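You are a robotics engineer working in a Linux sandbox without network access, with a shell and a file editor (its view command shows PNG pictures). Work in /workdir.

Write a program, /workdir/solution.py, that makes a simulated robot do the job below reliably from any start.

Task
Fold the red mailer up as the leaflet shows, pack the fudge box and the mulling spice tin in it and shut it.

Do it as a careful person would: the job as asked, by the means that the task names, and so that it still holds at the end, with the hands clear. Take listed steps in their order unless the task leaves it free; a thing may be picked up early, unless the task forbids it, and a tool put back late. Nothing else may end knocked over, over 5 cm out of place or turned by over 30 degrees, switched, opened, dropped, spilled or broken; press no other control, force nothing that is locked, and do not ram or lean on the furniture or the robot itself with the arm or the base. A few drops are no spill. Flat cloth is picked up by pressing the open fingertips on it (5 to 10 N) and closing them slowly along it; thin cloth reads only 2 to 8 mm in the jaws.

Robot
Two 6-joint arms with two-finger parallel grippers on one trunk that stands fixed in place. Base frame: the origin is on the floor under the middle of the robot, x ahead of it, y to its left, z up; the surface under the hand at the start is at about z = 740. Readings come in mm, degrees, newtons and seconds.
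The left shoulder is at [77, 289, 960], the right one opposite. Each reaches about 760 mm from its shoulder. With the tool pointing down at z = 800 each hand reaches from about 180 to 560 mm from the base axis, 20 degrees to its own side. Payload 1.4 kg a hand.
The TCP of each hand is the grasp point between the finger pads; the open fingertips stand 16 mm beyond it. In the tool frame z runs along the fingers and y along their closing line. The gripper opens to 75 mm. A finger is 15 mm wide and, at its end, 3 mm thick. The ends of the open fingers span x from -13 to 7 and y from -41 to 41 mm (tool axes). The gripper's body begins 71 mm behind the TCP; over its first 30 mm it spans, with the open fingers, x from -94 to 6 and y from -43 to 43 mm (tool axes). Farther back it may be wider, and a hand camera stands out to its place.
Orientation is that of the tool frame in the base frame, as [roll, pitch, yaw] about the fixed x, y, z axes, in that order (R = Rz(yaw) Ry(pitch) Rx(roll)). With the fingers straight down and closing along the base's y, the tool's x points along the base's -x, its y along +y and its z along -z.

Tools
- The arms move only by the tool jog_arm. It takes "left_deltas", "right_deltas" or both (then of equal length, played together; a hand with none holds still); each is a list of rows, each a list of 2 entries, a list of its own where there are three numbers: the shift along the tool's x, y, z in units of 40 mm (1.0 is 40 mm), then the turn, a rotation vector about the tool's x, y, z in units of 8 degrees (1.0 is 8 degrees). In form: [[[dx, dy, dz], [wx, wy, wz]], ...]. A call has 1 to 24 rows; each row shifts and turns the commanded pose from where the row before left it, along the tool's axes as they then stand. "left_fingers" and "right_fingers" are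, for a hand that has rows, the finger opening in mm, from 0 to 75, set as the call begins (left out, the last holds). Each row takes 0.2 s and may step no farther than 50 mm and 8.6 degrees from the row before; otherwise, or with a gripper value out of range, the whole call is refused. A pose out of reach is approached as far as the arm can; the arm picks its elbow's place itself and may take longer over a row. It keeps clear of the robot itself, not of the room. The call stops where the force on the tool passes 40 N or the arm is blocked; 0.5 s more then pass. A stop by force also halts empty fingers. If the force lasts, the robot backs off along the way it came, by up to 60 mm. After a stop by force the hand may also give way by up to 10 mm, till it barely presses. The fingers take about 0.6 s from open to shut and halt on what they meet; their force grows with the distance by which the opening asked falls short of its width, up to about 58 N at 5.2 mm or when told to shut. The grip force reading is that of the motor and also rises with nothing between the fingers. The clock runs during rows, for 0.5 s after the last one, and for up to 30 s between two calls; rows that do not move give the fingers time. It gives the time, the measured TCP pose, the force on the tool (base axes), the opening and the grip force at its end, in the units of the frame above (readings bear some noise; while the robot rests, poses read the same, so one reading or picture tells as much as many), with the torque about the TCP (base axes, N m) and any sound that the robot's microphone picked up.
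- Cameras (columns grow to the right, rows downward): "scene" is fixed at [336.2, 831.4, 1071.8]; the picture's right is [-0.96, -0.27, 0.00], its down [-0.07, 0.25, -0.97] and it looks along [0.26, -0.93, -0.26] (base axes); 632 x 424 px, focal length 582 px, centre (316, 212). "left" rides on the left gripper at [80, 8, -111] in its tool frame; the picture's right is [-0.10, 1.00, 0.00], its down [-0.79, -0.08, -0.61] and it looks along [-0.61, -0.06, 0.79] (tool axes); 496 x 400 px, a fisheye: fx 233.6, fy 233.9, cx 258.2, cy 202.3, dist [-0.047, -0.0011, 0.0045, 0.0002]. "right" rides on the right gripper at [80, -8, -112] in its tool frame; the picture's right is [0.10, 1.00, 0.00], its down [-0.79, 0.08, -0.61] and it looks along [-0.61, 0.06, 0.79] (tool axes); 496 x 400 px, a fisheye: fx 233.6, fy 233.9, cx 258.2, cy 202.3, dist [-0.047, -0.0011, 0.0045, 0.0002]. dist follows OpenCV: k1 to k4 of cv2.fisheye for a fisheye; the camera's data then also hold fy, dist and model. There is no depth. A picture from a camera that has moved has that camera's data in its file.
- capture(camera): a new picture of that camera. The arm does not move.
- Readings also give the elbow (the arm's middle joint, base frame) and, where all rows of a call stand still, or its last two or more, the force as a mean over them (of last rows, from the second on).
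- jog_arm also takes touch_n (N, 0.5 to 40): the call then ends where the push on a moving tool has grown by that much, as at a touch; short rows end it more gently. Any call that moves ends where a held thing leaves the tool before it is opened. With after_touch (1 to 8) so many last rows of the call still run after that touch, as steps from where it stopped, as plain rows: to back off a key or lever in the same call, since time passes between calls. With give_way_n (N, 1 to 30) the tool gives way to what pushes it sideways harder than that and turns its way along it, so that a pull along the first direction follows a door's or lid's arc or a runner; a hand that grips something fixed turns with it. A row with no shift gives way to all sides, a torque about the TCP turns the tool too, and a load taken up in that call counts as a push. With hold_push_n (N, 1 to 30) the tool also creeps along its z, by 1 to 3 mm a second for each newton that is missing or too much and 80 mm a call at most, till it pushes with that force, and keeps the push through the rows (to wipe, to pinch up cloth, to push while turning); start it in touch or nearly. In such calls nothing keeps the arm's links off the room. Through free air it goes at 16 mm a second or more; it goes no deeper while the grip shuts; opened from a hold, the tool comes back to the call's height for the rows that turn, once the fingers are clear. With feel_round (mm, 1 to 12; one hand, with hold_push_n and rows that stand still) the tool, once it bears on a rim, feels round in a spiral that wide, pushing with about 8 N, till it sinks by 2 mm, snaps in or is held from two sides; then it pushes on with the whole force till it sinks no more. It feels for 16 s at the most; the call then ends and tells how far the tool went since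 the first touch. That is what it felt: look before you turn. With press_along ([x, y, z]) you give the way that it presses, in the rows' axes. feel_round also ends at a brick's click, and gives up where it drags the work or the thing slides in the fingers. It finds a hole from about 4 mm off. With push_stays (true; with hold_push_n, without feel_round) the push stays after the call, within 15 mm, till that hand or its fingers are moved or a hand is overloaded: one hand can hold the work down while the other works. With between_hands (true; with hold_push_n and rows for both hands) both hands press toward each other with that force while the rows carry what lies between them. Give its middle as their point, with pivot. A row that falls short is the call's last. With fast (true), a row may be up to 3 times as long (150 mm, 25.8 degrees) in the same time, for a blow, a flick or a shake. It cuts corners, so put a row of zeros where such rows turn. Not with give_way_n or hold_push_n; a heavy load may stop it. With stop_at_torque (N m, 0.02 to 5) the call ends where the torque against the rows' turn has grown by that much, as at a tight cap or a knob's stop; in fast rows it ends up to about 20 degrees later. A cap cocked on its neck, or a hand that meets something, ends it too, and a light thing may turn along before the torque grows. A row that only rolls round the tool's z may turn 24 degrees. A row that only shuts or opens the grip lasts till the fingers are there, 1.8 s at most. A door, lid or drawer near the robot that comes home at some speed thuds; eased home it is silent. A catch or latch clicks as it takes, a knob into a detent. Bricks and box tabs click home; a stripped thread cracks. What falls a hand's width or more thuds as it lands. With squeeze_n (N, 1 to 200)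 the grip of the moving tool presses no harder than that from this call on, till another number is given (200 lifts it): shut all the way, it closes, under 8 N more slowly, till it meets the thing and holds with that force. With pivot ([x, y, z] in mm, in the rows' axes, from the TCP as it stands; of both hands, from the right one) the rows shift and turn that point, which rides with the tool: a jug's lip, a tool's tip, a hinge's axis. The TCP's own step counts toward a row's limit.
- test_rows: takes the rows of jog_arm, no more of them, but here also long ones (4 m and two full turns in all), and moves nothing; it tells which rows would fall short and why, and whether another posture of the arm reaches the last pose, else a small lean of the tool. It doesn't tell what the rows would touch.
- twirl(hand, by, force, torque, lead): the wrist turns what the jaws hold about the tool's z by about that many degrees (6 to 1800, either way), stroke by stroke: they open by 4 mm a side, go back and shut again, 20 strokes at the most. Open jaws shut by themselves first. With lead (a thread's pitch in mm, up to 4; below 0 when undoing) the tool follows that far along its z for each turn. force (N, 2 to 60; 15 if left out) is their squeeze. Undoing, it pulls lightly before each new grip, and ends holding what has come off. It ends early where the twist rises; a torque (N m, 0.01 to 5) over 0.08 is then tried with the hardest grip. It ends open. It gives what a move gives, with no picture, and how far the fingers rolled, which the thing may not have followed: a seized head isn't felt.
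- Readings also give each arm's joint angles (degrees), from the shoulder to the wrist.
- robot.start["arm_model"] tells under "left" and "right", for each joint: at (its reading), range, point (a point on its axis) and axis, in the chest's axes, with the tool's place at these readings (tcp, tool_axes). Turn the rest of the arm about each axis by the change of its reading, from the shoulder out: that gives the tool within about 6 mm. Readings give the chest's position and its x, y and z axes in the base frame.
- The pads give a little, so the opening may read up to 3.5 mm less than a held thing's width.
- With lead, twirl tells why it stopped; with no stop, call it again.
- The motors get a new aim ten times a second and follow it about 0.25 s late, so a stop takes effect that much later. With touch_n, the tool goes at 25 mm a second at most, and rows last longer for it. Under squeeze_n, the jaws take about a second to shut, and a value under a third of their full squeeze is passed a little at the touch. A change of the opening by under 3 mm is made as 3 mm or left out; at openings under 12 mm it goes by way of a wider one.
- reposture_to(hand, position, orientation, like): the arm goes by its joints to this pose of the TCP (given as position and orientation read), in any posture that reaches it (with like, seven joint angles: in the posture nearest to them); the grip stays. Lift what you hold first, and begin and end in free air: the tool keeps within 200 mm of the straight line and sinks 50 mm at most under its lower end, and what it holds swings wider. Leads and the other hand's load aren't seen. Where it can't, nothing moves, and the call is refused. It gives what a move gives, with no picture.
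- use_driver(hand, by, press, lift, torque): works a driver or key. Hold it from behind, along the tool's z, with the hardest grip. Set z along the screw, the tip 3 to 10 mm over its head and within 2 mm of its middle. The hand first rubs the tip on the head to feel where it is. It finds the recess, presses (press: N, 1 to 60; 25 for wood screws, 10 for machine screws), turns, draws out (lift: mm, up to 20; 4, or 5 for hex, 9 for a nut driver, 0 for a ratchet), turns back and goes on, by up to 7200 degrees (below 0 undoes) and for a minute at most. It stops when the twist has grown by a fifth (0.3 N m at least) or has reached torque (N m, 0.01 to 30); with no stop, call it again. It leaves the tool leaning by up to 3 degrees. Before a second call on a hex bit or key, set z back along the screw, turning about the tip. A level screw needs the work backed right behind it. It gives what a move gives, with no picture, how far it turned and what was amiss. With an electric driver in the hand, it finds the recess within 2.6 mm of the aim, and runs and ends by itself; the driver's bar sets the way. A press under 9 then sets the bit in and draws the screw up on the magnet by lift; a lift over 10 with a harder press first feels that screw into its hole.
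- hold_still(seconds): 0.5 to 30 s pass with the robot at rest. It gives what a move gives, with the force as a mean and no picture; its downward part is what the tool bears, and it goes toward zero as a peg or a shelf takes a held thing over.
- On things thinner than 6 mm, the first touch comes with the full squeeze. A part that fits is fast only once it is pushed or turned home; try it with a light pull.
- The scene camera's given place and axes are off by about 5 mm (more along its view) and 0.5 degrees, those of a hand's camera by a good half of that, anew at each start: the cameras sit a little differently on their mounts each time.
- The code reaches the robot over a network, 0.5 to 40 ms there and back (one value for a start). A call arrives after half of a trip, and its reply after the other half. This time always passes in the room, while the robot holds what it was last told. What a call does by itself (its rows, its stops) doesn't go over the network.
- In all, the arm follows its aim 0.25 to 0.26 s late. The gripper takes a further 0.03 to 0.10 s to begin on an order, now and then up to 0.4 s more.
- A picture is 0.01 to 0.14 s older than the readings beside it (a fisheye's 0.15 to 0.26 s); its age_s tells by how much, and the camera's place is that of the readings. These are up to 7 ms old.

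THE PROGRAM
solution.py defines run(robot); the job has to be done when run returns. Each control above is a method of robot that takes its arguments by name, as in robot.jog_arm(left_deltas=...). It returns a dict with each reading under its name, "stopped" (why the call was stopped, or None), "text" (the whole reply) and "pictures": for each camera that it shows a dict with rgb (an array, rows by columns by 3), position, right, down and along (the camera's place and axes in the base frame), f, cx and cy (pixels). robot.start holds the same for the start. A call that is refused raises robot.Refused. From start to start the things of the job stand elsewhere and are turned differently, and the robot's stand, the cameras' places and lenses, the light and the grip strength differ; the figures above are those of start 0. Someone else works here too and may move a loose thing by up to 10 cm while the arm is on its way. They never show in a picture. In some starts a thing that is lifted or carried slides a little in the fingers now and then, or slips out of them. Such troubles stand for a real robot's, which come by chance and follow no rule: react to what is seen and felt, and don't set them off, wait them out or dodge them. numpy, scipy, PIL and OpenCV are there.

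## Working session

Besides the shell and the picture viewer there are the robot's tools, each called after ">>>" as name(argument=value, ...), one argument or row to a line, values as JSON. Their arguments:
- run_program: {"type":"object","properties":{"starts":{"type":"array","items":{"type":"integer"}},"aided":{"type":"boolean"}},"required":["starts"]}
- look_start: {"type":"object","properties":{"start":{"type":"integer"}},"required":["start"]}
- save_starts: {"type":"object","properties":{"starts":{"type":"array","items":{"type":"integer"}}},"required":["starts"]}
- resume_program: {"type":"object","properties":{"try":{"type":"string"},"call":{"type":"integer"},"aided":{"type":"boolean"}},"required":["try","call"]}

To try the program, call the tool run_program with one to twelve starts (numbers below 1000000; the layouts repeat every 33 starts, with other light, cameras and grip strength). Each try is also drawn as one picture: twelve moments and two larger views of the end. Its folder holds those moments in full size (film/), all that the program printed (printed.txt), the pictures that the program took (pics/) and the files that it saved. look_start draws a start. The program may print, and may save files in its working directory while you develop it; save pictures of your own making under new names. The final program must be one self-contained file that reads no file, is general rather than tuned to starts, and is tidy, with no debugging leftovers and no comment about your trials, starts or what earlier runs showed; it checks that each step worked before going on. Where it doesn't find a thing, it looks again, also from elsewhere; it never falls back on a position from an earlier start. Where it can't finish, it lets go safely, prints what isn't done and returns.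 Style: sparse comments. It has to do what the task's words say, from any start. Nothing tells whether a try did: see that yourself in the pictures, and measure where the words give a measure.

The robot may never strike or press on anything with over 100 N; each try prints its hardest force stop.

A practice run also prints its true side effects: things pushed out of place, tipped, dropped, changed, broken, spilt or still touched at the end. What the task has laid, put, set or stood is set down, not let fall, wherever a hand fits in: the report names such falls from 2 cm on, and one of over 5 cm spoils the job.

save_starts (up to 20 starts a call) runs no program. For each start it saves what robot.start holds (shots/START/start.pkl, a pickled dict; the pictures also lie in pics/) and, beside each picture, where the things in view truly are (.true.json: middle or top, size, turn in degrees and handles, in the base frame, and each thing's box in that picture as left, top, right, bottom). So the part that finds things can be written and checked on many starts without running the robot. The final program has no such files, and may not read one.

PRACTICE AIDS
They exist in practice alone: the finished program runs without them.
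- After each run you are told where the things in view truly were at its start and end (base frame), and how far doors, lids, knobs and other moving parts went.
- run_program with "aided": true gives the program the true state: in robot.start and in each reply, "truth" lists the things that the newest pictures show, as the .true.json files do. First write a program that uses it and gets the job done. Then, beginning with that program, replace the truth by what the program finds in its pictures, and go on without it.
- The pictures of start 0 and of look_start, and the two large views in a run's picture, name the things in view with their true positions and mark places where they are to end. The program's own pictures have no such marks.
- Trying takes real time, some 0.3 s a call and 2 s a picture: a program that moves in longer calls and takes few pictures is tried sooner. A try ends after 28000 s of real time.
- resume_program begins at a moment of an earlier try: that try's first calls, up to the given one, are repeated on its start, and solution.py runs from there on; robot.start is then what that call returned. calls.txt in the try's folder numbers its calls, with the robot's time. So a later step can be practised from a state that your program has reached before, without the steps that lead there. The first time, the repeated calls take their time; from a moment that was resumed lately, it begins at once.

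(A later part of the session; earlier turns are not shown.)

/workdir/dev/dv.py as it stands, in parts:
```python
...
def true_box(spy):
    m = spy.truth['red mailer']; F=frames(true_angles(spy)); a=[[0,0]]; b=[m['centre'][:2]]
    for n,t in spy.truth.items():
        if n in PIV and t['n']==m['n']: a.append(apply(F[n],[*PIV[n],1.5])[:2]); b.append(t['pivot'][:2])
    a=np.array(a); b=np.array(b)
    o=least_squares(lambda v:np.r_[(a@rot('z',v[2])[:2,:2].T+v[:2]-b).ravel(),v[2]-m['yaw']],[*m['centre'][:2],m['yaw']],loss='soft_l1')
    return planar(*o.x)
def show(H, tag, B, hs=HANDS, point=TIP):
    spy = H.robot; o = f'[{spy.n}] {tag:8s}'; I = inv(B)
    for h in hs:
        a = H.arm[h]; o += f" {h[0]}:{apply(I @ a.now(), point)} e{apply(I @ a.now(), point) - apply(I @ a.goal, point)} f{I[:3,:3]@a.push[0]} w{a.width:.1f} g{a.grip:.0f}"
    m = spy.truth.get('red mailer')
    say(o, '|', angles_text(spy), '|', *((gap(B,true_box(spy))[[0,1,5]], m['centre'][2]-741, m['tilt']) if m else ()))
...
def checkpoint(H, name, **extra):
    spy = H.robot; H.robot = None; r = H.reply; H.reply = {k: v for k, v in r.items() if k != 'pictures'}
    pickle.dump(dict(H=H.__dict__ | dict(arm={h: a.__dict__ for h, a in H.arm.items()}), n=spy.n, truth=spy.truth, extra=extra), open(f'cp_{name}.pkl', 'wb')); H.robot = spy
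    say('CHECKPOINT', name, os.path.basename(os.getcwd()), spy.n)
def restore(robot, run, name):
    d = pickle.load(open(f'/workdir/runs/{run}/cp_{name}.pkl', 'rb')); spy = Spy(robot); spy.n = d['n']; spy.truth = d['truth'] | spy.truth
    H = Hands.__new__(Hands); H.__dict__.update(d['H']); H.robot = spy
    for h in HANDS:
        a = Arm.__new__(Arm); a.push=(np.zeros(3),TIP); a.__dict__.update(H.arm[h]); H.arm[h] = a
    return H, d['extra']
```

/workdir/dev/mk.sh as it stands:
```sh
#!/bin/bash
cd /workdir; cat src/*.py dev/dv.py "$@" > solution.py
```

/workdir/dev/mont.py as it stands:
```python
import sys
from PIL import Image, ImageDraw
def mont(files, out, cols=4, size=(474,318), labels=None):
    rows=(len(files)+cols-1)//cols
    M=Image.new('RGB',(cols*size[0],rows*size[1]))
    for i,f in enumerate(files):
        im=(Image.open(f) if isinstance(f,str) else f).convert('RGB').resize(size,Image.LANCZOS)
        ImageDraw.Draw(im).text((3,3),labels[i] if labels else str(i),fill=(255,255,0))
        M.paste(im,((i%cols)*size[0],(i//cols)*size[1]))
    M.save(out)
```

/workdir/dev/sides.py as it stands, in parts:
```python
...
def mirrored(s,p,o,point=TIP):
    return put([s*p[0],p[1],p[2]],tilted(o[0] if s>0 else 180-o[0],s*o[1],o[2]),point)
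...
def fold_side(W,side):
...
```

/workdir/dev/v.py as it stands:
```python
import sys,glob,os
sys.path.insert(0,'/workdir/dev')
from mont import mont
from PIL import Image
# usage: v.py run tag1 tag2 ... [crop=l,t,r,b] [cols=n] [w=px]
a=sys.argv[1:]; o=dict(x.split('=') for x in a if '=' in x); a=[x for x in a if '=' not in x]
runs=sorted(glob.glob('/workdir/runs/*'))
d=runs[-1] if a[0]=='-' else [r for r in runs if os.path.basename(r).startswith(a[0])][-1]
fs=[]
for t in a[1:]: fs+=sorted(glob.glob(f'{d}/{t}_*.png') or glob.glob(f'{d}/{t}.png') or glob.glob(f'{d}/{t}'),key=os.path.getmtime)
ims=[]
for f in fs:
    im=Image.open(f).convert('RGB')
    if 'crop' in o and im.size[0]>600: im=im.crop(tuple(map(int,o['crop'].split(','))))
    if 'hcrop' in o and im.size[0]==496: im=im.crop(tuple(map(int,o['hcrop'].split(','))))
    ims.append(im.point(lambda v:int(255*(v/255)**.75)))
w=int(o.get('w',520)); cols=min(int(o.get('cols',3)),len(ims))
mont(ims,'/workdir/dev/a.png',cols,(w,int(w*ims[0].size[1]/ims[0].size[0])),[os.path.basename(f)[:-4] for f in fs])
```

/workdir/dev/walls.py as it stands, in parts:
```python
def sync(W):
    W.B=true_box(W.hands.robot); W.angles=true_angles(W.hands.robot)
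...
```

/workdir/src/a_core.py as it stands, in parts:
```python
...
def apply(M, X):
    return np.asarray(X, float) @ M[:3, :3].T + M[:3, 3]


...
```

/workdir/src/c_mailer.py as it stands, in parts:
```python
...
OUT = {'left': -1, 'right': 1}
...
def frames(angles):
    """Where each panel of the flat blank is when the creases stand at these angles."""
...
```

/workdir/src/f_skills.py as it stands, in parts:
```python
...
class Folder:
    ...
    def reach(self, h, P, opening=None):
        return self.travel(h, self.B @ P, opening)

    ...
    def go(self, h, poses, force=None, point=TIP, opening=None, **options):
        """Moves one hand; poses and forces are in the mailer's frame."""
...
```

```bash
cd /workdir; ls runs/036_start2 runs/036_start2/pics | head -60; cat dev/log.sh; cat dev/flat.py dev/opt.py dev/pl.py
```

```text
runs/036_start2:
back_scene.png
calls.txt
cp_clamped.pkl
cp_ears.pkl
cp_rside.pkl
film
film.png
fork_right.png
fork_scene.png
front_scene.png
log.txt
pics
pinch_scene.png
printed.txt
side_right.png
solution.py
under_scene.png

runs/036_start2/pics:
260_scene.json
260_scene.png
276_scene.json
276_scene.png
302_scene.json
302_scene.png
309_scene.json
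309_scene.png
310_right.json
310_right.png
317_scene.json
317_scene.png
320_right.json
320_right.png
#!/bin/bash
cd /workdir; d=$(ls -d runs/${1:-}* | tail -1); echo $d; cat $d/log.txt; tail -15 $d/printed.txt


HALF=[(11,-120),(89,-120),(91,-116.5),(116,-116.5),(141,-103.5),(141,-61),(94,-61),(94,-58),(156,-58),(156,-53),(163,-52.5),(223.5,-51),(223.5,51),(163,52.5),(156,53),(156,58),(94,58),(94,61),(141,61),(141,103.5),(116,116.5),(91,116.5),(83,122),(100,127),(120,146),(134,170),(134,203),(83,221),(82,229),(77,229),(77,266),(72,279),(59,284)]
def outline(half,gap=5,skip=4):
    P=np.array(half+[(-x,y) for x,y in half[::-1]],float); pts=[]; nor=[]
    for a,b in zip(P[:-1],P[1:]):
        L=np.linalg.norm(b-a); d=(b-a)/L
        if L<2*skip+1 or (abs(abs(a[1])-57.5)<2 and abs(abs(b[1])-57.5)<2 and max(abs(a[0]),abs(b[0]))<140): continue
        for t in np.linspace(skip,L-skip,max(1,int((L-2*skip)/gap)+1)):
            q=a+d*t
            if abs(abs(q[1])-57.5)<2 and abs(q[0])<145: continue
            pts.append([*q,0]); nor.append([d[1],-d[0],0])
    return np.array(pts),np.array(nor)
def shades(p):
    if 'red' not in p:
        f=p['rgb'].astype(np.float32); p['red']=(f[...,0]-f[...,1])/(f[...,0]+f[...,1]+12); p['lum']=f[...,1]
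    return p['red'],p['lum']
def edges(p,C,pts,nor,reach):
    red,lum=shades(p); X=pts.copy()
    X[:,2]+=np.where(((C[:3,3]-pts)*nor).sum(1)>0,0,2.5)
    u=project(p,C,X); t=project(p,C,X+np.cross([0,0,1],nor))-u; t/=np.linalg.norm(t,axis=1,keepdims=True)+1e-9
    n=np.stack([t[:,1],-t[:,0]],1); n*=np.sign(((project(p,C,X+nor)-u)*n).sum(1))[:,None]
    s=np.arange(-reach-3,reach+3.01,.5); S=u[:,None]+n[:,None]*s[None,:,None]
    Rd=sample(red,S); G=sample(lum,S); k=6
    ok=(Rd[:,:-2*k]>.3)&(Rd[:,2*k:]<.18)&(G[:,2*k:]>1.8*G[:,:-2*k]+10)
    mid=(G[:,:-2*k]+G[:,2*k:])/2; a=G[:,k:-k]; b=G[:,k+1:1-k]
    ok&=(a<=mid)&(b>mid)
    off=s[k:-k][None]+.5*(mid-a)/np.maximum(b-a,1e-3)
    j=np.where(ok,np.abs(off),1e9).argmin(1); i=np.arange(len(j)); good=ok[i,j]
    return X[good],(u+n*off[i,j][:,None])[good],n[good],good
def fitcam(p,C,reaches=(24,16,10,6,3,3)):
    pts,nor=outline(HALF)
    for reach in reaches:
        X,u,n,g=edges(p,C,pts,nor,reach)
        f=lambda v:np.concatenate([((project(p,C@nudge(v),X)-u)*n).sum(1),v[:3]/20,v[3:]/5])
        o=least_squares(f,np.zeros(6),loss='soft_l1' if reach>6 else 'cauchy',f_scale=max(.5,reach/8)); C=C@nudge(o.x)
    cov=inv(o.jac.T@o.jac)*2+np.diag([.5]*3+[.12]*3)**2
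    return C,o.fun[:-6],np.linalg.cholesky(inv(cov)).T
def calibrate(arm,S,B):
    def f(v):
        c=CAL_MEAN+v*CAL_SPREAD
        return np.concatenate([W@gap(B@C,arm.camera(q,c,0)) for q,C,W in S]+[v])
    o=least_squares(f,(arm.cal-CAL_MEAN)/CAL_SPREAD,max_nfev=5); arm.cal=CAL_MEAN+o.x*CAL_SPREAD
    return o.fun[:-30].std()
HOME={h:pose([260,380*SIDE[h],950],DOWN) for h in HANDS}
def dev_calibrate(H,B):
    H.move(**HOME)
    for h in HANDS:
        s=SIDE[h]; arm=H.arm[h]; S=[]
        arm.sight_tips(H.picture(h))
        for p,az,tilt,roll in (((0,0,130),45,10,0),((-60,60,90),30,25,50),((-80,-40,60),90,40,0),((-40,-40,60),90,10,-90),((20,20,60),20,20,-40),((0,60,80),70,35,60),((0,-30,60),100,15,40)):
            P=B@put([p[0]*s,p[1],p[2]],lean(90-s*az,tilt,s*roll))
            if arm.solve(P)[1]<3: say('skip',h,p); continue
            H.move(**{h:P},wait=2); pic=H.picture(h); arm.sight_tips(pic)
            C0=inv(B)@arm.camera(); C,res,W=fitcam(pic,C0)
            if res.std()<.8 and len(res)>60: S.append((arm.q.copy(),C,W))
            e=apply(C@inv(arm.mount),TIP)-apply(C0@inv(arm.mount),TIP)
            say(h,len(res),res.std().round(2),'pred err',e,'fit',calibrate(arm,S,B).round(2),'track',apply(arm.now(),TIP)-apply(arm.goal,TIP)); arm.goal=arm.now()
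        say(arm.cal,np.array(arm.tips).T,arm.drag)
        H.move(**{h:HOME[h]})
def loc(H,h,B,tag='x'):
    """box pose as this hand sees it"""
    arm=H.arm[h]; pic=snap(H,h,tag); C,res,W=fitcam(pic,inv(B)@arm.camera(),(10,6,3,3)); B2=arm.camera()@inv(C)
    say('loc',h,len(res),res.std().round(2),'tip',apply(inv(B2)@arm.now(),TIP),'was',apply(inv(B)@arm.now(),TIP),turn_of((inv(B)@B2)[:3,:3])); return B2
def drag(H,h,B,B2,roll=0,spot=(0,0)):
    R=lean(0,0,roll); P=put([*spot,3],R)
    H.move(**{h:[B@raised(P,80),B@raised(P,8)]},fingers={h:75}); H.move(**{h:B@raised(P,-1)},step=5); H.move(**{h:B@P},force={h:([0,0,-12],TIP)})
    d=unit(B2[:3,3]-B[:3,3]); way=[planar(*(B[:2,3]+(B2-B)[:2,3]*t),yaw_of(B)+t*wrap(yaw_of(B2)-yaw_of(B)))@P for t in np.linspace(0,1,9)[1:]]
    H.move(**{h:way},force={h:(3.*d+[0,0,-12],TIP)},step=20); show(H,'dragged',B2,[h])
    H.move(**{h:[raised(H.arm[h].now(),4),B2@raised(P,120)]})
def dev_park(H,h,name,to):
    t=H.robot.truth[name]; c=np.array(t['centre'],float); c[2]=743
    P=max((put(c,lean(t['yaw']+a,0)) for a in (0,180)),key=lambda P:inverse(h,P)[1]); Q=put([*to,743],lean(0,0))
    H.move(**{h:[raised(P,90),P]},fingers={h:75}); H.grip(h,0,wait=8,squeeze_n=10); say('grip',H.arm[h].width,H.arm[h].grip)
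    H.move(**{h:[raised(P,50),raised(Q,50),Q]}); H.grip(h,75); H.move(**{h:raised(Q,150)}); say(H.robot.truth[name])
exec(open('/workdir/dev/pl.py').read())
from functools import lru_cache
WANT=dict(joint=(16,4),stand=(28,6),body=(14,4),finger=(3.5,1.2),table=(14,4),arm=(25,8),other=(30,7))
_cl={}
def cloud(A):
    k=tuple(sorted(A.items()))
    if k not in _cl: _cl[k]=card_dots(A)
    return _cl[k]
def margins(h,P,opening,B,X,point=TIP,near=20):
    q,m=inverse(h,B@P); b=arm_balls(h,q,opening)
    Xt=apply(inv(P),X); k=norm(Xt-[0,0,-70],axis=1)<170; Xt=Xt[k]
    r=dict(joint=m,stand=stand_gap(h,b),body=50,finger=20)
    if len(Xt):
        f,body=hull_gaps(np.eye(4),opening,Xt); far=norm(Xt-point,axis=1)>near
        r['body']=min(50,body.min()-1.5); r['finger']=min(20,f[far].min()-1.5) if far.any() else 20
    r['table']=min(min(apply(P,c)[:,2].min() for c,_ in BODY_HULLS),(b[9:16,2]-b[9:16,3]).min()-TABLE,min(apply(P,c[c[:,2]<10])[:,2].min() for c,_ in hand_hulls(opening)[:2])+10)
    bb=apply(inv(B),b[:16,:3]); r['arm']=(norm(bb[:,None]-X[None,::9],axis=2)-b[:16,3:]).min()
    return r,b
def soft(r): return [np.logaddexp(0,(WANT[k][0]-v)/WANT[k][1]*2-2)/2 for k,v in r.items()]
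def to_lean(R):
    z=R[:,2]; tilt=np.degrees(np.arccos(-z[2])); az=np.degrees(np.arctan2(z[1],z[0])); roll=yaw_of(lean(az,tilt).T@R)
    return np.array([wrap(az+180-roll),az,tilt])
def ori(v):
    """camera azimuth, and tilt of the fingers toward box x and y"""
    return facing(v[0],np.degrees(np.arctan2(v[2],v[1])),np.hypot(v[1],v[2]))
def solve(fr,B,smooth=70,free_box=None,nfev=25,quiet=False):
    """fr: list of (angles,{h:dict(p,o=(cam,tx,ty),w,point,key,slide)}); equal keys share their variables"""
    var={}
    for i,(A,hs) in enumerate(fr):
        for h,s in hs.items():
            s['k']=s.get('key',(h,i)); var.setdefault(s['k'],np.r_[s['o'],np.zeros(len(s.get('slide',[])))])
    ks=list(var); at=np.cumsum([0]+[len(var[k]) for k in ks]); ix={k:slice(at[i],at[i+1]) for i,k in enumerate(ks)}
    x0=np.r_[np.concatenate([var[k] for k in ks]),B]; memo={}
    fb=np.array(free_box if free_box is not None else (1e-3,)*3,float)
    def one(i,h,x):
        A,hs=fr[i]; s=hs[h]; v=x[ix[s['k']]]; key=(i,h,v.tobytes(),x[-3:].tobytes())
        if key not in memo:
            p=np.array(s['p'],float)+sum((v[3+j]*unit(d) for j,d in enumerate(s.get('slide',[]))),np.zeros(3))
            P=put(p,ori(v),s.get('point',TIP)); memo[key]=(*margins(h,P,s.get('w',0),planar(*x[-3:]),cloud(A),s.get('point',TIP),s.get('near',20)),P,p)
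        return memo[key]
    def f(x,rep=False):
        res=[]; last={}
        for i,(A,hs) in enumerate(fr):
            o={h:one(i,h,x) for h in hs}
            for h,s in hs.items():
                v=x[ix[s['k']]]; res+=soft(o[h][0]); res+=list((v[:3]-s['o'])/s.get('keep',250)); res+=[v[3+j]/norm(d) for j,d in enumerate(s.get('slide',[]))]
                if h in last: res+=list((v[:3]-last[h])/smooth)
                last[h]=v[:3]
            g=ball_gap(o['left'][1],o['right'][1]) if len(o)==2 else 99
            res+=soft(dict(other=g))
            if rep: print(i,' | '.join(f"{h[0]} p{o[h][3].round()} o{x[ix[hs[h]['k']]][:3].round()} "+' '.join(f'{k[0]}{v:.0f}' for k,v in o[h][0].items() if v<WANT[k][0]) for h in hs),f'other {g:.0f}' if g<30 else '')
        return np.r_[res,(x[-3:]-B)/fb]
    n=len(x0)-(3 if free_box is None else 0); full=lambda y:np.r_[y,x0[n:]]
    def jac(y):
        r0=f(full(y)); return np.column_stack([(f(full(y+1.*e))-f(full(y-1.*e)))/2 for e in np.eye(n)])
    o=least_squares(lambda y:f(full(y)),x0[:n],jac,max_nfev=nfev,x_scale=20); x=full(o.x)
    print('cost %.2f'%o.cost,'box',x[-3:].round())
    if not quiet: f(x,True)
    return o.cost,x,[[(one(i,h,x)[2],hs[h].get('w',0)) for h in hs] for i,(A,hs) in enumerate(fr)]
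def film(fr,poses,which=None,views=((90,0),(0,90)),size=330,scale=.7):
    which=which or range(len(fr)); ims=[np.vstack(np.hsplit(draw(poses[i],fr[i][0],None,views,scale,size),len(views))) for i in which]
    cv2.imwrite('/workdir/dev/a.png',np.hstack(ims))
import glob
for f in sorted(glob.glob('/workdir/src/[a-c]_*.py')): exec(open(f).read())
np.set_printoptions(precision=1, suppress=True, linewidth=220)
def canon(x,y=0,yaw=0): return planar(x,y,-90+yaw)
def rooms(h,P,opening,B,angles,other=None,skip=(),cloud=None):
    """P in box frame -> dict of margins"""
    W=B@P; q,m=inverse(h,W); b=arm_balls(h,q,opening)
    X=card_dots(angles) if cloud is None else cloud
    f,body=hull_gaps(P,opening,X)
    Xt=apply(inv(P),X); neartip=(Xt[:,2]>16-22)&(np.abs(Xt[:,0]+5)<30)&(np.abs(Xt[:,1])<opening/2+20)&(Xt[:,2]<40)
    fin=hull_gaps(P,opening,card_dots(angles,skip))[0].min() if skip else (f[~neartip].min())
    low=min(apply(P,c)[:,2].min() for c,_ in BODY_HULLS)
    bb=np.c_[apply(inv(B),b[:16,:3]),b[:16,3]]
    arm=(norm(bb[:,None,:3]-X[None,::5],axis=2)-bb[:,3:]).min()
    r=dict(joint=m,stand=stand_gap(h,b),body=body.min()-1.5,finger=fin-1.5,table=low,arm=arm)
    if other is not None: r['other']=ball_gap(b,other)
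    return r
def worst(rs):
    return {k:round(float(min(r[k] for r in rs)),1) for k in rs[0]}
def balls_at(h,P,B,opening): return arm_balls(h,inverse(h,B@P)[0],opening)
def draw(items,angles,fn='/workdir/dev/a.png',views=((0,0),(90,0),(0,90)),scale=1.1,size=520):
    ims=[]
    for az,el in views:
        V=rot('x',-90+el)@rot('z',-az); im=np.full((size,size,3),255,np.uint8)
        pr=lambda X:(lambda Y:np.c_[size/2+Y[:,0]*scale,size*.72-Y[:,1]*scale-(el>45)*size*.2])(np.asarray(X,float)@V.T).astype(np.int32)
        for n,M in frames(angles).items():
            o=np.array(PANELS[n][3],float); cv2.polylines(im,[pr(apply(M,np.c_[o,np.full(len(o),1.5)]))],True,(0,0,200),1,cv2.LINE_AA)
        for (P,op),col in zip(items,((200,0,0),(0,130,0),(0,0,0),(150,0,150))):
            for c,_ in hand_hulls(op): cv2.polylines(im,[cv2.convexHull(pr(apply(P,c)))],True,col,1,cv2.LINE_AA)
        ims.append(im)
    im=np.hstack(ims)
    if fn: cv2.imwrite(fn,im)
    return im
exec(open('/workdir/src/f_skills.py').read())
def score(w,wt=dict(joint=1.2,stand=1,body=1.2,table=1.2,other=1,finger=2.5,arm=1)):
    v=np.array([w[k]*wt[k] for k in w]); return float(-4*np.log(np.exp(-np.clip(v,-100,200)/4).sum()))
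def optimise(f,x0,sig,lo=None,hi=None,n=24,it=18,seed=0):
    rng=np.random.default_rng(seed); m=np.array(x0,float); s=np.array(sig,float); best=(f(m)[0],m.copy())
    for _ in range(it):
        X=m+s*rng.standard_normal((n,len(m)))
        if lo is not None: X=np.clip(X,lo,hi)
        v=np.array([f(x)[0] for x in X]); o=np.argsort(-v)[:n//4]
        if v[o[0]]>best[0]: best=(v[o[0]],X[o[0]].copy())
        s=.7*s+.3*np.sqrt(((X[o]-m)**2).mean(0)); m=X[o].mean(0)
    return best[1],f(best[1])
def face(M,spot,psi,s,flip=1):
    """grasp on a back-wall-like panel (radial +y), hand leaning psi toward s*x"""
    u=np.array([s*np.sin(np.radians(psi)),np.cos(np.radians(psi)),0]); z=-u; x=flip*np.array([-s*u[1],s*u[0],0])
    return M@put([*spot,1.5],np.column_stack([x,np.cross(z,x),z]))
```

```bash
cd /workdir; cat runs/036_start2/log.txt | tail -32; python3 dev/v.py 036 under fork pinch side cols=3 w=620
```

```text
[222] e85      l:[-95.6 -21.8  39.2] e[ 3.4 -1.6 -0.4] f[1.9 0.2 0. ] w0.0 g44 | B=64 F=85 lbe=87 lfe=85 L=-1? rbe=86 rfe=94 ri=1? ro=1 rt=1 | [ 0.5  0.9 -0.6] 0.0 0
[223] e105     l:[-81.4 -22.2  39.2] e[ 3.6 -2.8 -0.5] f[ 2.2 -0.6 -0. ] w0.0 g45 | B=64 F=85 lbe=87 lfe=113 L=-1? rbe=86 rfe=94 ri=1? ro=1 rt=1 | [ 0.5  0.9 -0.6] 0.0 0
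[224] e125     l:[-67.8 -30.2  37.3] e[ 3.7 -6.7 -2.1] f[ 2.1 -1.5 -0.1] w0.0 g45 | B=64 F=85 lbe=87 lfe=142 L=-1? rbe=86 rfe=94 ri=1? ro=1 rt=1 | [ 0.5  0.8 -0.6] 0.0 0
[225] e142     l:[-55.2 -39.1  38.2] e[ 6.7 -8.6 -0.5] f[ 1.8 -2.3 -0.2] w0.0 g44 | B=64 F=85 lbe=87 lfe=164 L=-1? rbe=86 rfe=94 ri=1 ro=1 rt=1 | [ 0.5  0.7 -0.5] 0.0 0
[226] e157     l:[-52.6 -43.6  37.5] e[ 2.8 -4.9 -0.5] f[ 1.3 -2.9 -0.2] w0.0 g45 | B=64 F=85 lbe=87 lfe=172 L=-1? rbe=86 rfe=94 ri=1 ro=1 rt=1 | [ 0.3  0.4 -0.3] 0.0 0
[230] insist   l:[-53.8 -37.7  37.7] e[ 1.5  1.1 -0.4] f[ 0.2 -0.6 -0. ] w0.0 g44 r:[ 38.8 -58.9  38.7] e[ 0.8 -0.3  1.3] f[ 0.  0. -6.] w2.7 g29 | B=64 F=85 lbe=87 lfe=164 L=-1? rbe=86 rfe=94 ri=1 ro=1 rt=1 | [ 0.3  0.5 -0.3] 0.0 0
[232] done     l:[-57.3 -31.5  97.1] e[ 1.2  2.7 -1.3] f[0. 0. 0.] w0.0 g44 r:[ 38.8 -58.9  38.7] e[ 0.8 -0.3  1.3] f[ 0.  0. -6.] w2.7 g30 | B=64 F=85 lbe=87 lfe=96 L=-1 rbe=86 rfe=94 ri=1? ro=1 rt=1 | [ 0.4  0.5 -0.3] 0.0 0
CHECKPOINT ears 036_start2 232
[239] nipped   l:[-88.9  27.   34.9] e[1.1 3.  2.9] f[0. 0. 0.] w2.7 g8 | B=64 F=85 lbe=90 lfe=96 L=-1? rbe=86 rfe=94 ri=1? ro=1 rt=1 | [ 0.  0. -0.] 0.0 0
[240] down     l:[-85.3  20.8  26.5] e[ 4.7 10.8 11.5] f[ 0.  0. -8.] w2.7 g9 | B=74 F=86 lbe=92 lfe=99 L=-1? rbe=86 rfe=94 ri=1? ro=1 rt=1 | [-0.  -0.1 -0. ] 0.0 0
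[241] let      l:[-88.5  20.6  26. ] e[-3.2 -0.2 -0.4] f[0. 0. 0.] w23.8 g0 | B=74 F=86 lbe=87 lfe=97 L=-1? rbe=86 rfe=94 ri=1? ro=1 rt=1 | [-0. -0. -0.] 0.0 0
[245] nipped   l:[-91.    9.6  29. ] e[-1.  -1.4 -1. ] f[0. 0. 0.] w2.7 g9 | B=74 F=86 lbe=89 lfe=89 L=-1? rbe=86 rfe=94 ri=1? ro=1 rt=1 | [-0.2 -0.  -0. ] 0.0 0
[246] down     l:[-90.    4.4   9.8] e[-0.  -5.6 -5.2] f[ 0.  0. -8.] w3.0 g5 | B=92 F=86 lbe=89 lfe=89 L=-1? rbe=86 rfe=94 ri=1? rt=1 | [ 0.1 -0.2 -0.1] 0.0 0
[247] clamped  l:[-90.1   4.4   9.5] e[-0.1 -5.6 -5.5] f[ 0.  0. -8.] w2.2 g58 | B=92 F=86 lbe=89 lfe=89 L=-1? rbe=86 rfe=94 ri=1? rt=1 | [ 0.1 -0.2 -0.1] 0.0 0
[250] free     l:[-90.2   4.5   9.5] e[-0.1 -5.5 -5.5] f[ 0.  0. -8.] w2.2 g58 r:[ 37.7 -55.8 112.3] e[0.6 3.3 3.5] f[0. 0. 0.] w39.7 g0 | B=92 F=86 lbe=89 lfe=89 rbe=86 rfe=94 ri=1? rt=1? | [0. 0. 0.] 0.0 0
CHECKPOINT clamped 036_start2 250
[252] tilted   l:[-91.5   3.4   9.7] e[-0.2 -1.  -0.1] f[ 0.  0. -4.] w2.2 g58 r:[255.9 -14.3  24.8] e[ 0.9 -0.3 -0.2] f[0. 0. 0.] w0.0 g45 | B=92 F=86 lbe=89 lfe=89 lo=7 rbe=86? rfe=94? ri=1 rt=1 | [-1.2 -0.5 -0.4] 11.0 7
[255] under    l:[-88.8   3.9   9.5] e[ 1.4 -0.6  0. ] f[ 0.  0. -9.] w2.2 g58 r:[202.7 -15.    9.7] e[-0.3 -1.  -2.3] f[0. 0. 0.] w0.0 g45 | B=92 F=86 lbe=90 lfe=90 lo=1 rbe=86? rfe=94 ri=4 ro=6 rt=5 | [ 0.1 -0.  -0.2] 1.0 0
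[257] s15      r:[201.2 -14.2  30. ] e[ 0.2 -0.2 -1.7] f[-0.3  0.   0.7] w0.0 g44 | B=92 F=86 lbe=90 lfe=90 lo=1 rbe=86? rfe=94 ri=7 ro=10 rt=8 | [-0.1  0.   0. ] 1.0 1
[258] s30      r:[184.8 -14.1  63.5] e[-0.2 -0.1 -1.5] f[-0.7  0.   0.7] w0.0 g44 | B=92 F=86 lbe=90 lfe=90 lo=1 rbe=86? rfe=94 ri=8 ro=26 rt=9 | [-0.2  0.1 -0. ] 1.0 1
[259] s48      r:[147.6 -13.7  95.7] e[-0.7  0.3  0.2] f[-1.3 -0.   0.2] w0.0 g45 | B=92? F=86 lbe=90 lfe=90 lo=1 rbe=88 rfe=94 ri=6 ro=54 rt=8 | [-0.2  0.2 -0. ] 1.0 0
[260] s65      r:[117.  -11.7  90.9] e[ 14.7   2.3 -12.9] f[-1.4  0.  -0.8] w0.0 g44 | B=92? F=86 lbe=90 lfe=90 lo=1 rbe=89 rfe=94 ri=-10 ro=76 rt=-8 | [-0.9  0.3  0.1] 3.0 1
[261] s78      r:[107.7  -2.1  80.8] e[ 36.6  11.9 -12.1] f[-1.  -0.  -1.7] w24.3 g0 | B=92? F=86 lbe=90 lfe=91 lo=1 rbe=89 rfe=94 ri=5 ro=64 rt=5 | [-17.4   5.2   1. ] 0.0 0
[262] s88      r:[101.5  11.1  70.5] e[48.2 25.1 -5.7] f[-0.2 -0.  -2.5] w51.0 g0 | B=92? F=86 lbe=90 lfe=90 lo=1 rbe=89 rfe=94 ri=14 ro=56 rt=14 | [-27.8  10.6   2.3] 0.0 0
[265] z38      r:[157.8  17.4  50.1] e[62.8 31.4 12.1] f[ 0.  0. -2.] w50.5 g0 | B=92 F=86 lbe=90 lfe=90 lo=1 rbe=89 rfe=94 ri=29 ro=46 rt=17 | [-35.7  14.5   3.8] 0.0 0
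[266] z30      r:[134.5   6.5  38.1] e[39.5 20.5  8.1] f[ 0.   0.  -2.5] w43.2 g0 | B=92? F=86 lbe=90 lfe=90 lo=1 rbe=89 rfe=94 ri=26 rw=1 ro=16 rt=111 | [-33.4  13.3   3.5] 0.0 0
[267] z24      r:[115.   -2.1  28. ] e[20.  11.9  4. ] f[ 0.  0. -2.] w31.9 g0 | B=92 F=86 lbe=90 lfe=90 rbe=90 rfe=94 ri=28 rw=1? ro=3 rt=129 | [-31.5  13.    3.5] 0.0 0
[268] z20      r:[105.   -3.2  26.9] e[10.  10.8  6.9] f[0. 0. 0.] w19.7 g0 | B=92 F=86 lbe=90 lfe=90 rbe=90 rfe=94 ri=28 rw=1? ro=1 rt=131 | [-29.7  12.5   3.4] 0.0 0
[270] pinch    l:[-113.     9.4    9.2] e[-22.7   5.3  -0.3] f[ 0.  0. -9.] w2.4 g58 r:[88.3 -5.8 24.6] e[-1.7  8.2  4.6] f[0. 0. 0.] w0.0 g44 | B=92 F=86 lbe=90 lfe=91 rbe=90 rfe=93 ri=28 rw=1? rt=132 | [-28.4  12.    3.5] 0.0 0
[272] open     l:[-113.     9.3    9.1] e[-22.7   5.2  -0.4] f[ 0.  0. -9.] w2.4 g58 r:[102.6  -6.4  24.9] e[12.6  7.6  4.9] f[0. 0. 0.] w29.7 g0 | B=92 F=86 lbe=90 lfe=91 rbe=91 rfe=93 ri=26 rw=1? rt=134 | [-28.4  12.    3.5] 0.0 0
[273] away     l:[-106.3    7.5    9. ] e[-16.    3.4  -0.5] f[ 0.  0. -9.] w2.4 g58 r:[ 96.6 -49.6  81.6] e[-1.8 -6.9 -3. ] f[0. 0. 0.] w30.0 g0 | B=92 F=86 lbe=90 lfe=91 rbe=91? rfe=93 ri=16 rw=1? ro=18 rt=78 | [-20.7   9.1   2.9] 0.0 0
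CHECKPOINT rside 036_start2 274
```

View /workdir/dev/a.png

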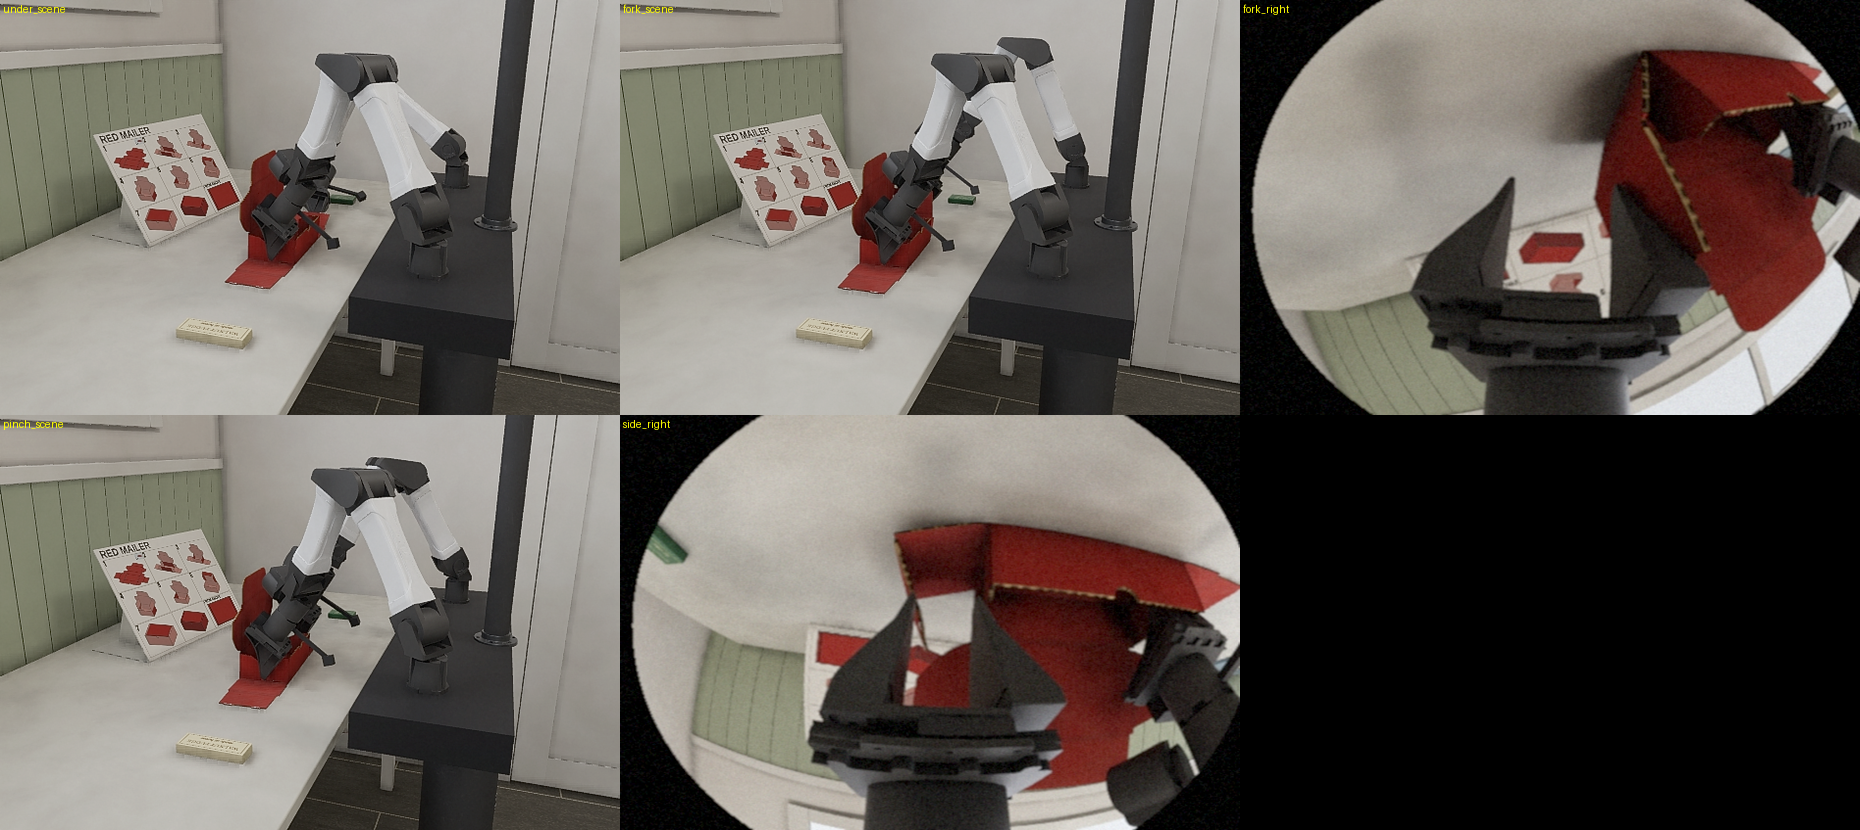

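```bash
cd /workdir; python3 - <<'E'
import pickle,json,glob
d=json.load(open(glob.glob('shots/2/pics/*scene.true.json')[0]))
print(json.dumps(d)[:2500])
E
cat > dev/e14.py <<'E'
def lid_back(W,side,by=28):
    H=W.hands; s=OUT[side]; A=W.angles
    at=lambda t,off:mirrored(s,apply(frames({**A,'lid':t})['lid'],(45,119.4+85,3+off)),(-90,-10,50))
    W.reach(side,at(A.get('lid',0),25),0); W.go(side,[at(t,2) for t in np.linspace(0,-by,4)],force=[0,1.5,0],step=12); show(H,'lid',W.B,[side])
    W.go(side,at(0,25)); show(H,'off',W.B,[side])
def run(robot):
    H,x=restore(robot,'036_start2','clamped'); spy=H.robot; W=Folder(H,true_box(spy)); sync(W)
    lid_back(W,'right'); sync(W)
    checkpoint(H,'lidback',B=W.B)
    fold_side(W,'right'); sync(W)
    checkpoint(H,'rside',B=W.B)
E
dev/mk.sh dev/flat.py dev/walls.py dev/sides.py dev/e14.py
```

```text
{"time_s": 0.0, "things": [{"name": "red mailer", "centre": [394.0, 55.0, 741.0], "size": [186.0, 113.0, 3.0], "yaw": -88.0, "tilt": 0, "foot_top_z": [740.0, 743.0], "box": [260, 248, 331, 283]}, {"name": "fudge box", "centre": [485.0, 322.0, 749.0], "size": [125.0, 42.0, 18.0], "yaw": 28.0, "tilt": 0, "foot_top_z": [740.0, 758.0], "box": [169, 295, 238, 317]}, {"name": "red mailer inside", "top": [398.0, 55.0, 743.0], "size": [142.0, 86.0], "yaw": -88.0}, {"name": "mulling spice tin", "centre": [320.0, -296.0, 749.0], "size": [80.0, 48.0, 18.0], "yaw": -126.0, "tilt": 0, "foot_top_z": [740.0, 758.0], "box": [349, 213, 381, 227]}, {"name": "red mailer right front ear", "centre": [312.0, -63.0, 741.0], "handles": [[317.0, -83.0, 741.0]], "moves": "turns", "axis": [-1.0, -0.04, 0.0], "pivot": [309.0, -39.0, 741.0], "now": -0.0, "shut_open": [90.0, 0.0], "box": [333, 246, 358, 256]}, {"name": "red mailer right inner wall", "centre":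 [402.0, -139.0, 741.0], "handles": [[403.0, -162.0, 741.0]], "moves": "turns", "axis": [-1.0, -0.04, 0.0], "pivot": [401.0, -108.0, 741.0], "now": 0.0, "shut_open": [90.0, 0.0], "box": [296, 231, 342, 243]}, {"name": "red mailer right wall top", "centre": [401.0, -105.0, 741.0], "moves": "turns", "axis": [-1.0, -0.04, 0.0], "pivot": [401.0, -101.0, 741.0], "now": 0.0, "shut_open": [90.0, 0.0], "box": [297, 239, 337, 244]}, {"name": "red mailer right outer wall", "centre": [399.0, -70.0, 741.0], "moves": "turns", "axis": [-1.0, -0.04, 0.0], "pivot": [398.0, -38.0, 741.0], "now": -0.0, "shut_open": [90.0, 0.0], "box": [287, 239, 338, 253]}, {"name": "red mailer front wall", "centre": [306.0, 51.0, 741.0], "moves": "turns", "axis": [-0.04, 1.0, 0.0], "pivot": [338.0, 53.0, 741.0], "now": 0.0, "shut_open": [90.0, 0.0], "box": [310, 253, 357, 287]}, {"name": "red mailer right back ear", "centre": [485.0, -56.0, 741.0], "handles": [[482.0, -76.0, 741.0]], "moves": "turns", "axis": [-1.0, -0.04, 0.0], "pivot": [486.0, -31.0, 741.0], "now": 0.0, "shut_open": [90.0, 0.0], "box": [263, 239, 291, 248]}, {"name": "red mailer back wall", "centre": [482.0, 59.0, 741.0], "moves": "turns", "axis": [0.04, -1.0, 0.0], "pivot": [451.0, 57.0, 741.0], "now": -0.0, "shut_open": [90.0, 0.0], "box": [232, 246, 286, 277]}, {"name": "red mailer right lid wing", "centre": [573.0, -43.0, 741.0], "handles": [[585.0, -65.0, 741.0]], "moves": "turns", "axis": [-1.0, -0.04, 0.0], "pivot": [570.0, -20.0, 741.0], "now": 0.0, "shut_open": [90.0, 0.0], "box": [224, 
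```

>>> resume_program(
  try="036_start2",
  call=250,
  aided=true,
)

```text
start 2: the program ran to its end; ended at 438 s after 27 calls; force stops 0; side effects: gift box left front ear is still touched; gift box left back ear is still touched; gift box right inner is still touched; picture: runs/037_start2/film.png
truly, at the start (base frame, mm): red mailer middle [394.0, 55.0, 741.0], turned -88.0 degrees; fudge box middle [485.0, 322.0, 749.0], turned 28.0 degrees; red mailer inside top [398.0, 55.0, 743.0], turned -88.0 degrees; mulling spice tin middle [320.0, -296.0, 749.0], turned -126.0 degrees; red mailer right front ear middle [312.0, -63.0, 741.0], turned to -0.0 degrees (shut 90.0, open 0.0); red mailer right inner wall middle [402.0, -139.0, 741.0], turned to 0.0 degrees (shut 90.0, open 0.0); red mailer right wall top middle [401.0, -105.0, 741.0], turned to 0.0 degrees (shut 90.0, open 0.0); red mailer right outer wall middle [399.0, -70.0, 741.0], turned to -0.0 degrees (shut 90.0, open 0.0); red mailer front wall middle [306.0, 51.0, 741.0], turned to 0.0 degrees (shut 90.0, open 0.0); red mailer right back ear middle [485.0, -56.0, 741.0], turned to 0.0 degrees (shut 90.0, open 0.0); red mailer back wall middle [482.0, 59.0, 741.0], turned to -0.0 degrees (shut 90.0, open 0.0); red mailer right lid wing middle [573.0, -43.0, 741.0], turned to 0.0 degrees (shut 90.0, open 0.0); red mailer left front ear middle [303.0, 166.0, 741.0], turned to -0.0 degrees (shut 90.0, open 0.0); red mailer left outer wall middle [389.0, 180.0, 741.0], turned to -0.0 degrees (shut 90.0, open 0.0); red mailer lid middle [568.0, 62.0, 741.0], turned to -0.0 degrees (shut 90.0, open 0.0); red mailer left inner wall middle [386.0, 249.0, 741.0], turned to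 0.0 degrees (shut 90.0, open 0.0)
truly, at the end (base frame, mm): red mailer middle [435.0, 1.0, 741.0], turned -89.0 degrees; fudge box middle [399.0, 430.0, 749.0], turned 1.0 degrees; red mailer inside top [439.0, 1.0, 743.0], turned -89.0 degrees; mulling spice tin middle [404.0, -431.0, 749.0], turned -179.0 degrees; red mailer left front ear middle [399.0, 90.0, 774.0], turned to 90.4 degrees (shut 90.0, open 0.0); red mailer left back ear middle [463.0, 92.0, 771.0], turned to 90.3 degrees (shut 90.0, open 0.0); red mailer left outer wall middle [432.0, 126.0, 742.0], turned to 0.8 degrees (shut 90.0, open 0.0); red mailer right inner wall middle [437.0, -97.0, 812.0], turned to 76.9 degrees (shut 90.0, open 0.0); red mailer right front ear middle [403.0, -90.0, 774.0], turned to 88.9 degrees (shut 90.0, open 0.0); red mailer left wall top middle [431.0, 161.0, 742.0], turned to 0.0 degrees (shut 90.0, open 0.0); red mailer right wall top middle [438.0, -126.0, 799.0], turned to 25.8 degrees (shut 90.0, open 0.0); red mailer right outer wall middle [438.0, -109.0, 768.0], turned to 58.1 degrees (shut 90.0, open 0.0); red mailer front wall middle [376.0, 0.0, 773.0], turned to 85.4 degrees (shut 90.0, open 0.0); red mailer left inner wall middle [430.0, 195.0, 743.0], turned to -0.0 degrees (shut 90.0, open 0.0); red mailer right back ear middle [468.0, -89.0, 771.0], turned to 88.2 degrees (shut 90.0, open 0.0); red mailer back wall middle [491.0, 2.0, 773.0], turned to 91.5 degrees (shut 90.0, open 0.0)
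truly, parts that move: red mailer right front ear turns from 90 (shut) to 0 (open) degrees: -0 at the start, -0 to 97.3 on the way, 88.9 at the end; red mailer right inner wall turns from 90 (shut) to 0 (open) degrees: 0 at the start, 0 to 127.4 on the way, 76.9 at the end; red mailer right wall top turns from 90 (shut) to 0 (open) degrees: 0 at the start, 0 to 54.3 on the way, 25.8 at the end; red mailer right outer wall turns from 90 (shut) to 0 (open) degrees: -0 at the start, -0 to 90.8 on the way, 58.1 at the end; red mailer front wall turns from 90 (shut) to 0 (open) degrees: 0 at the start, 0 to 89.1 on the way, 85.4 at the end; red mailer right back ear turns from 90 (shut) to 0 (open) degrees: 0 at the start, 0 to 102.8 on the way, 88.2 at the end; red mailer back wall turns from 90 (shut) to 0 (open) degrees: -0 at the start, -0 to 92.4 on the way, 91.5 at the end; red mailer right lid wing turns from 90 (shut) to 0 (open) degrees: 0 at the start, -4.8 to 0 on the way, -1.5 at the end
```

```bash
cd /workdir; dev/log.sh
```

```text
runs/037_start2
[252] lid      r:[ 42.8  87.  144. ] e[-2.2 -0.4  1.5] f[-0.   1.5  0. ] w0.0 g44 | B=92 F=86 lbe=89 lfe=89 L=-25 rbe=86 rfe=94? ri=1? rt=1? | [0.6 2.9 1.5] 0.0 0
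[253] off      r:[ 45.   24.8 150.9] e[0.  0.9 2.7] f[0. 0. 0.] w0.0 g44 | B=92 F=86 lbe=89 lfe=89 L=-8 rbe=86 rfe=94? ri=1? rt=1? | [0.6 2.8 1.4] 1.0 0
CHECKPOINT lidback 037_start2 253
[255] tilted   l:[-91.7   3.5  10. ] e[-0.4 -0.8  0.1] f[ 0.  0. -4.] w2.2 g58 r:[256.2 -14.1  24. ] e[ 1.2 -0.1 -1. ] f[0. 0. 0.] w0.0 g44 | B=92 F=86 lbe=89 lfe=89 lo=7 L=-8 rbe=86? rfe=94? ri=1 rt=1 | [-1.7 -0.8 -0.6] 11.0 7
[258] under    l:[-89.    2.9   9.4] e[ 1.2 -1.4 -0.2] f[ 0.  0. -9.] w2.2 g58 r:[204.1 -13.2   8.6] e[ 1.1  0.8 -3.4] f[0. 0. 0.] w0.0 g44 | B=92 F=86 lbe=90 lfe=90 lo=1 L=-8? rbe=86? rfe=94 ri=3 ro=5 rt=4 | [-1.1 -1.1 -0.8] 1.0 1
[260] s15      r:[202.6 -11.1  30.4] e[ 1.5  2.9 -1.3] f[-0.3 -0.   0.7] w0.0 g44 | B=92 F=86 lbe=90 lfe=90 lo=1 L=-8? rbe=86? rfe=94 ri=7 ro=9 rt=8 | [-0.  -0.3 -0.2] 2.0 1
[261] s30      r:[184.9 -12.9  62. ] e[ 0.   1.1 -3. ] f[-0.7 -0.   0.7] w0.0 g44 | B=92 F=86 lbe=90 lfe=90 lo=1 L=-8? rbe=86? rfe=94 ri=8 ro=24 rt=9 | [-0.2 -0.2 -0.1] 2.0 1
[262] s48      r:[147.  -14.8  94.3] e[-1.4 -0.8 -1.1] f[-1.3 -0.   0.2] w0.0 g45 | B=92? F=86 lbe=90 lfe=90 lo=1 L=-8? rbe=88 rfe=94 ri=6 ro=53 rt=7 | [-0.3 -0.3 -0.3] 2.0 1
[263] s65      r:[101.7 -15.2 101.7] e[-0.6 -1.2 -2.2] f[-1.4 -0.  -0.8] w0.0 g44 | B=92? F=86 lbe=90 lfe=90 lo=1 L=-8? rbe=89 rfe=94 ri=5 ro=82 rt=6 | [-0.2 -0.2 -0.2] 1.0 1
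[264] s78      r:[ 78.  -11.5  90.1] e[ 7.   2.5 -2.8] f[-1.  -0.  -1.7] w24.8 g0 | B=92? F=86 lbe=90 lfe=90 lo=1 L=-8? rbe=89 rfe=94 ri=14 rw=-4 ro=87 rt=31 | [-1.6  0.2  0.2] 0.0 0
[265] s88      r:[ 62.4 -12.   77.3] e[9.1 2.  1.1] f[-0.2 -0.  -2.5] w51.8 g0 | B=92? F=86 lbe=90 lfe=90 lo=1 L=-8? rbe=91 rfe=94 ri=44 rw=-5 ro=90 rt=40 | [-2.   0.7  0.5] 0.0 0
[268] z38      r:[91.7 -3.4 48.1] e[-3.3 10.6 10.1] f[ 0.  0. -2.] w49.1 g0 | B=92? F=86 lbe=90 lfe=90 lo=1 L=-8? rbe=96 rfe=94 ri=61 rw=-2 ro=90 rt=38 | [-2.1  0.9  0.6] 0.0 0
[269] z30      r:[91.2 -4.2 40.2] e[-3.8  9.8 10.2] f[ 0.   0.  -2.5] w44.3 g0 | B=92 F=86 lbe=90 lfe=90 lo=1 L=-8? rbe=103 rfe=97 ri=85 rw=-2 ro=91 rt=38 | [-2.2  0.8  0.5] 0.0 0
[270] z24      r:[91.2 -6.2 30.4] e[-3.8  7.8  6.4] f[ 0.  0. -2.] w32.4 g1 | B=92 F=86 lbe=90 lfe=90 lo=1 L=-8? rbe=98 rfe=94 ri=108 rw=-2? ro=91 rt=39 | [-2.2  0.7  0.4] 0.0 0
[271] z20      r:[91.9 -6.6 27.8] e[-3.1  7.4  7.8] f[0. 0. 0.] w18.4 g1 | B=92 F=85 lbe=90 lfe=90 lo=1 L=-8? rbe=90 rfe=90 ri=126 rw=-2? ro=90 rt=40 | [-2.2  0.7  0.4] 0.0 0
[273] pinch    l:[-89.7   3.3  10.1] e[-0.5 -0.8  0.5] f[ 0.  0. -9.] w2.2 g58 r:[87.7 -7.  24.2] e[-2.3  7.   4.2] f[0. 0. 0.] w9.2 g21 | B=92 F=85 lbe=90 lfe=90 lo=1 L=-8? rbe=90 rfe=90 ri=124 rw=-2? ro=90 rt=54 | [-2.3  0.7  0.4] 0.0 0
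[275] open     l:[-89.7   3.3  10.1] e[-0.5 -0.8  0.5] f[ 0.  0. -9.] w2.2 g58 r:[ 89.  -10.3  21.9] e[-1.   3.7  1.9] f[0. 0. 0.] w30.0 g0 | B=92 F=85 lbe=90 lfe=90 lo=1 L=-8? rbe=90 rfe=90 ri=121 rw=-2? ro=90 rt=47 | [-2.2  0.7  0.4] 0.0 0
[276] away     l:[-89.6   3.2  10.1] e[-0.4 -0.9  0.5] f[ 0.  0. -9.] w2.2 g58 r:[ 90.2 -46.4  84.3] e[ 0.7 -1.5  1.6] f[0. 0. 0.] w30.0 g0 | B=92 F=85 lbe=90 lfe=90 lo=1 L=-8? rbe=88 rfe=89 ri=77 rw=-2? ro=58 rt=26 | [-2.   0.3  0.2] 0.0 0
CHECKPOINT rside 037_start2 277
```

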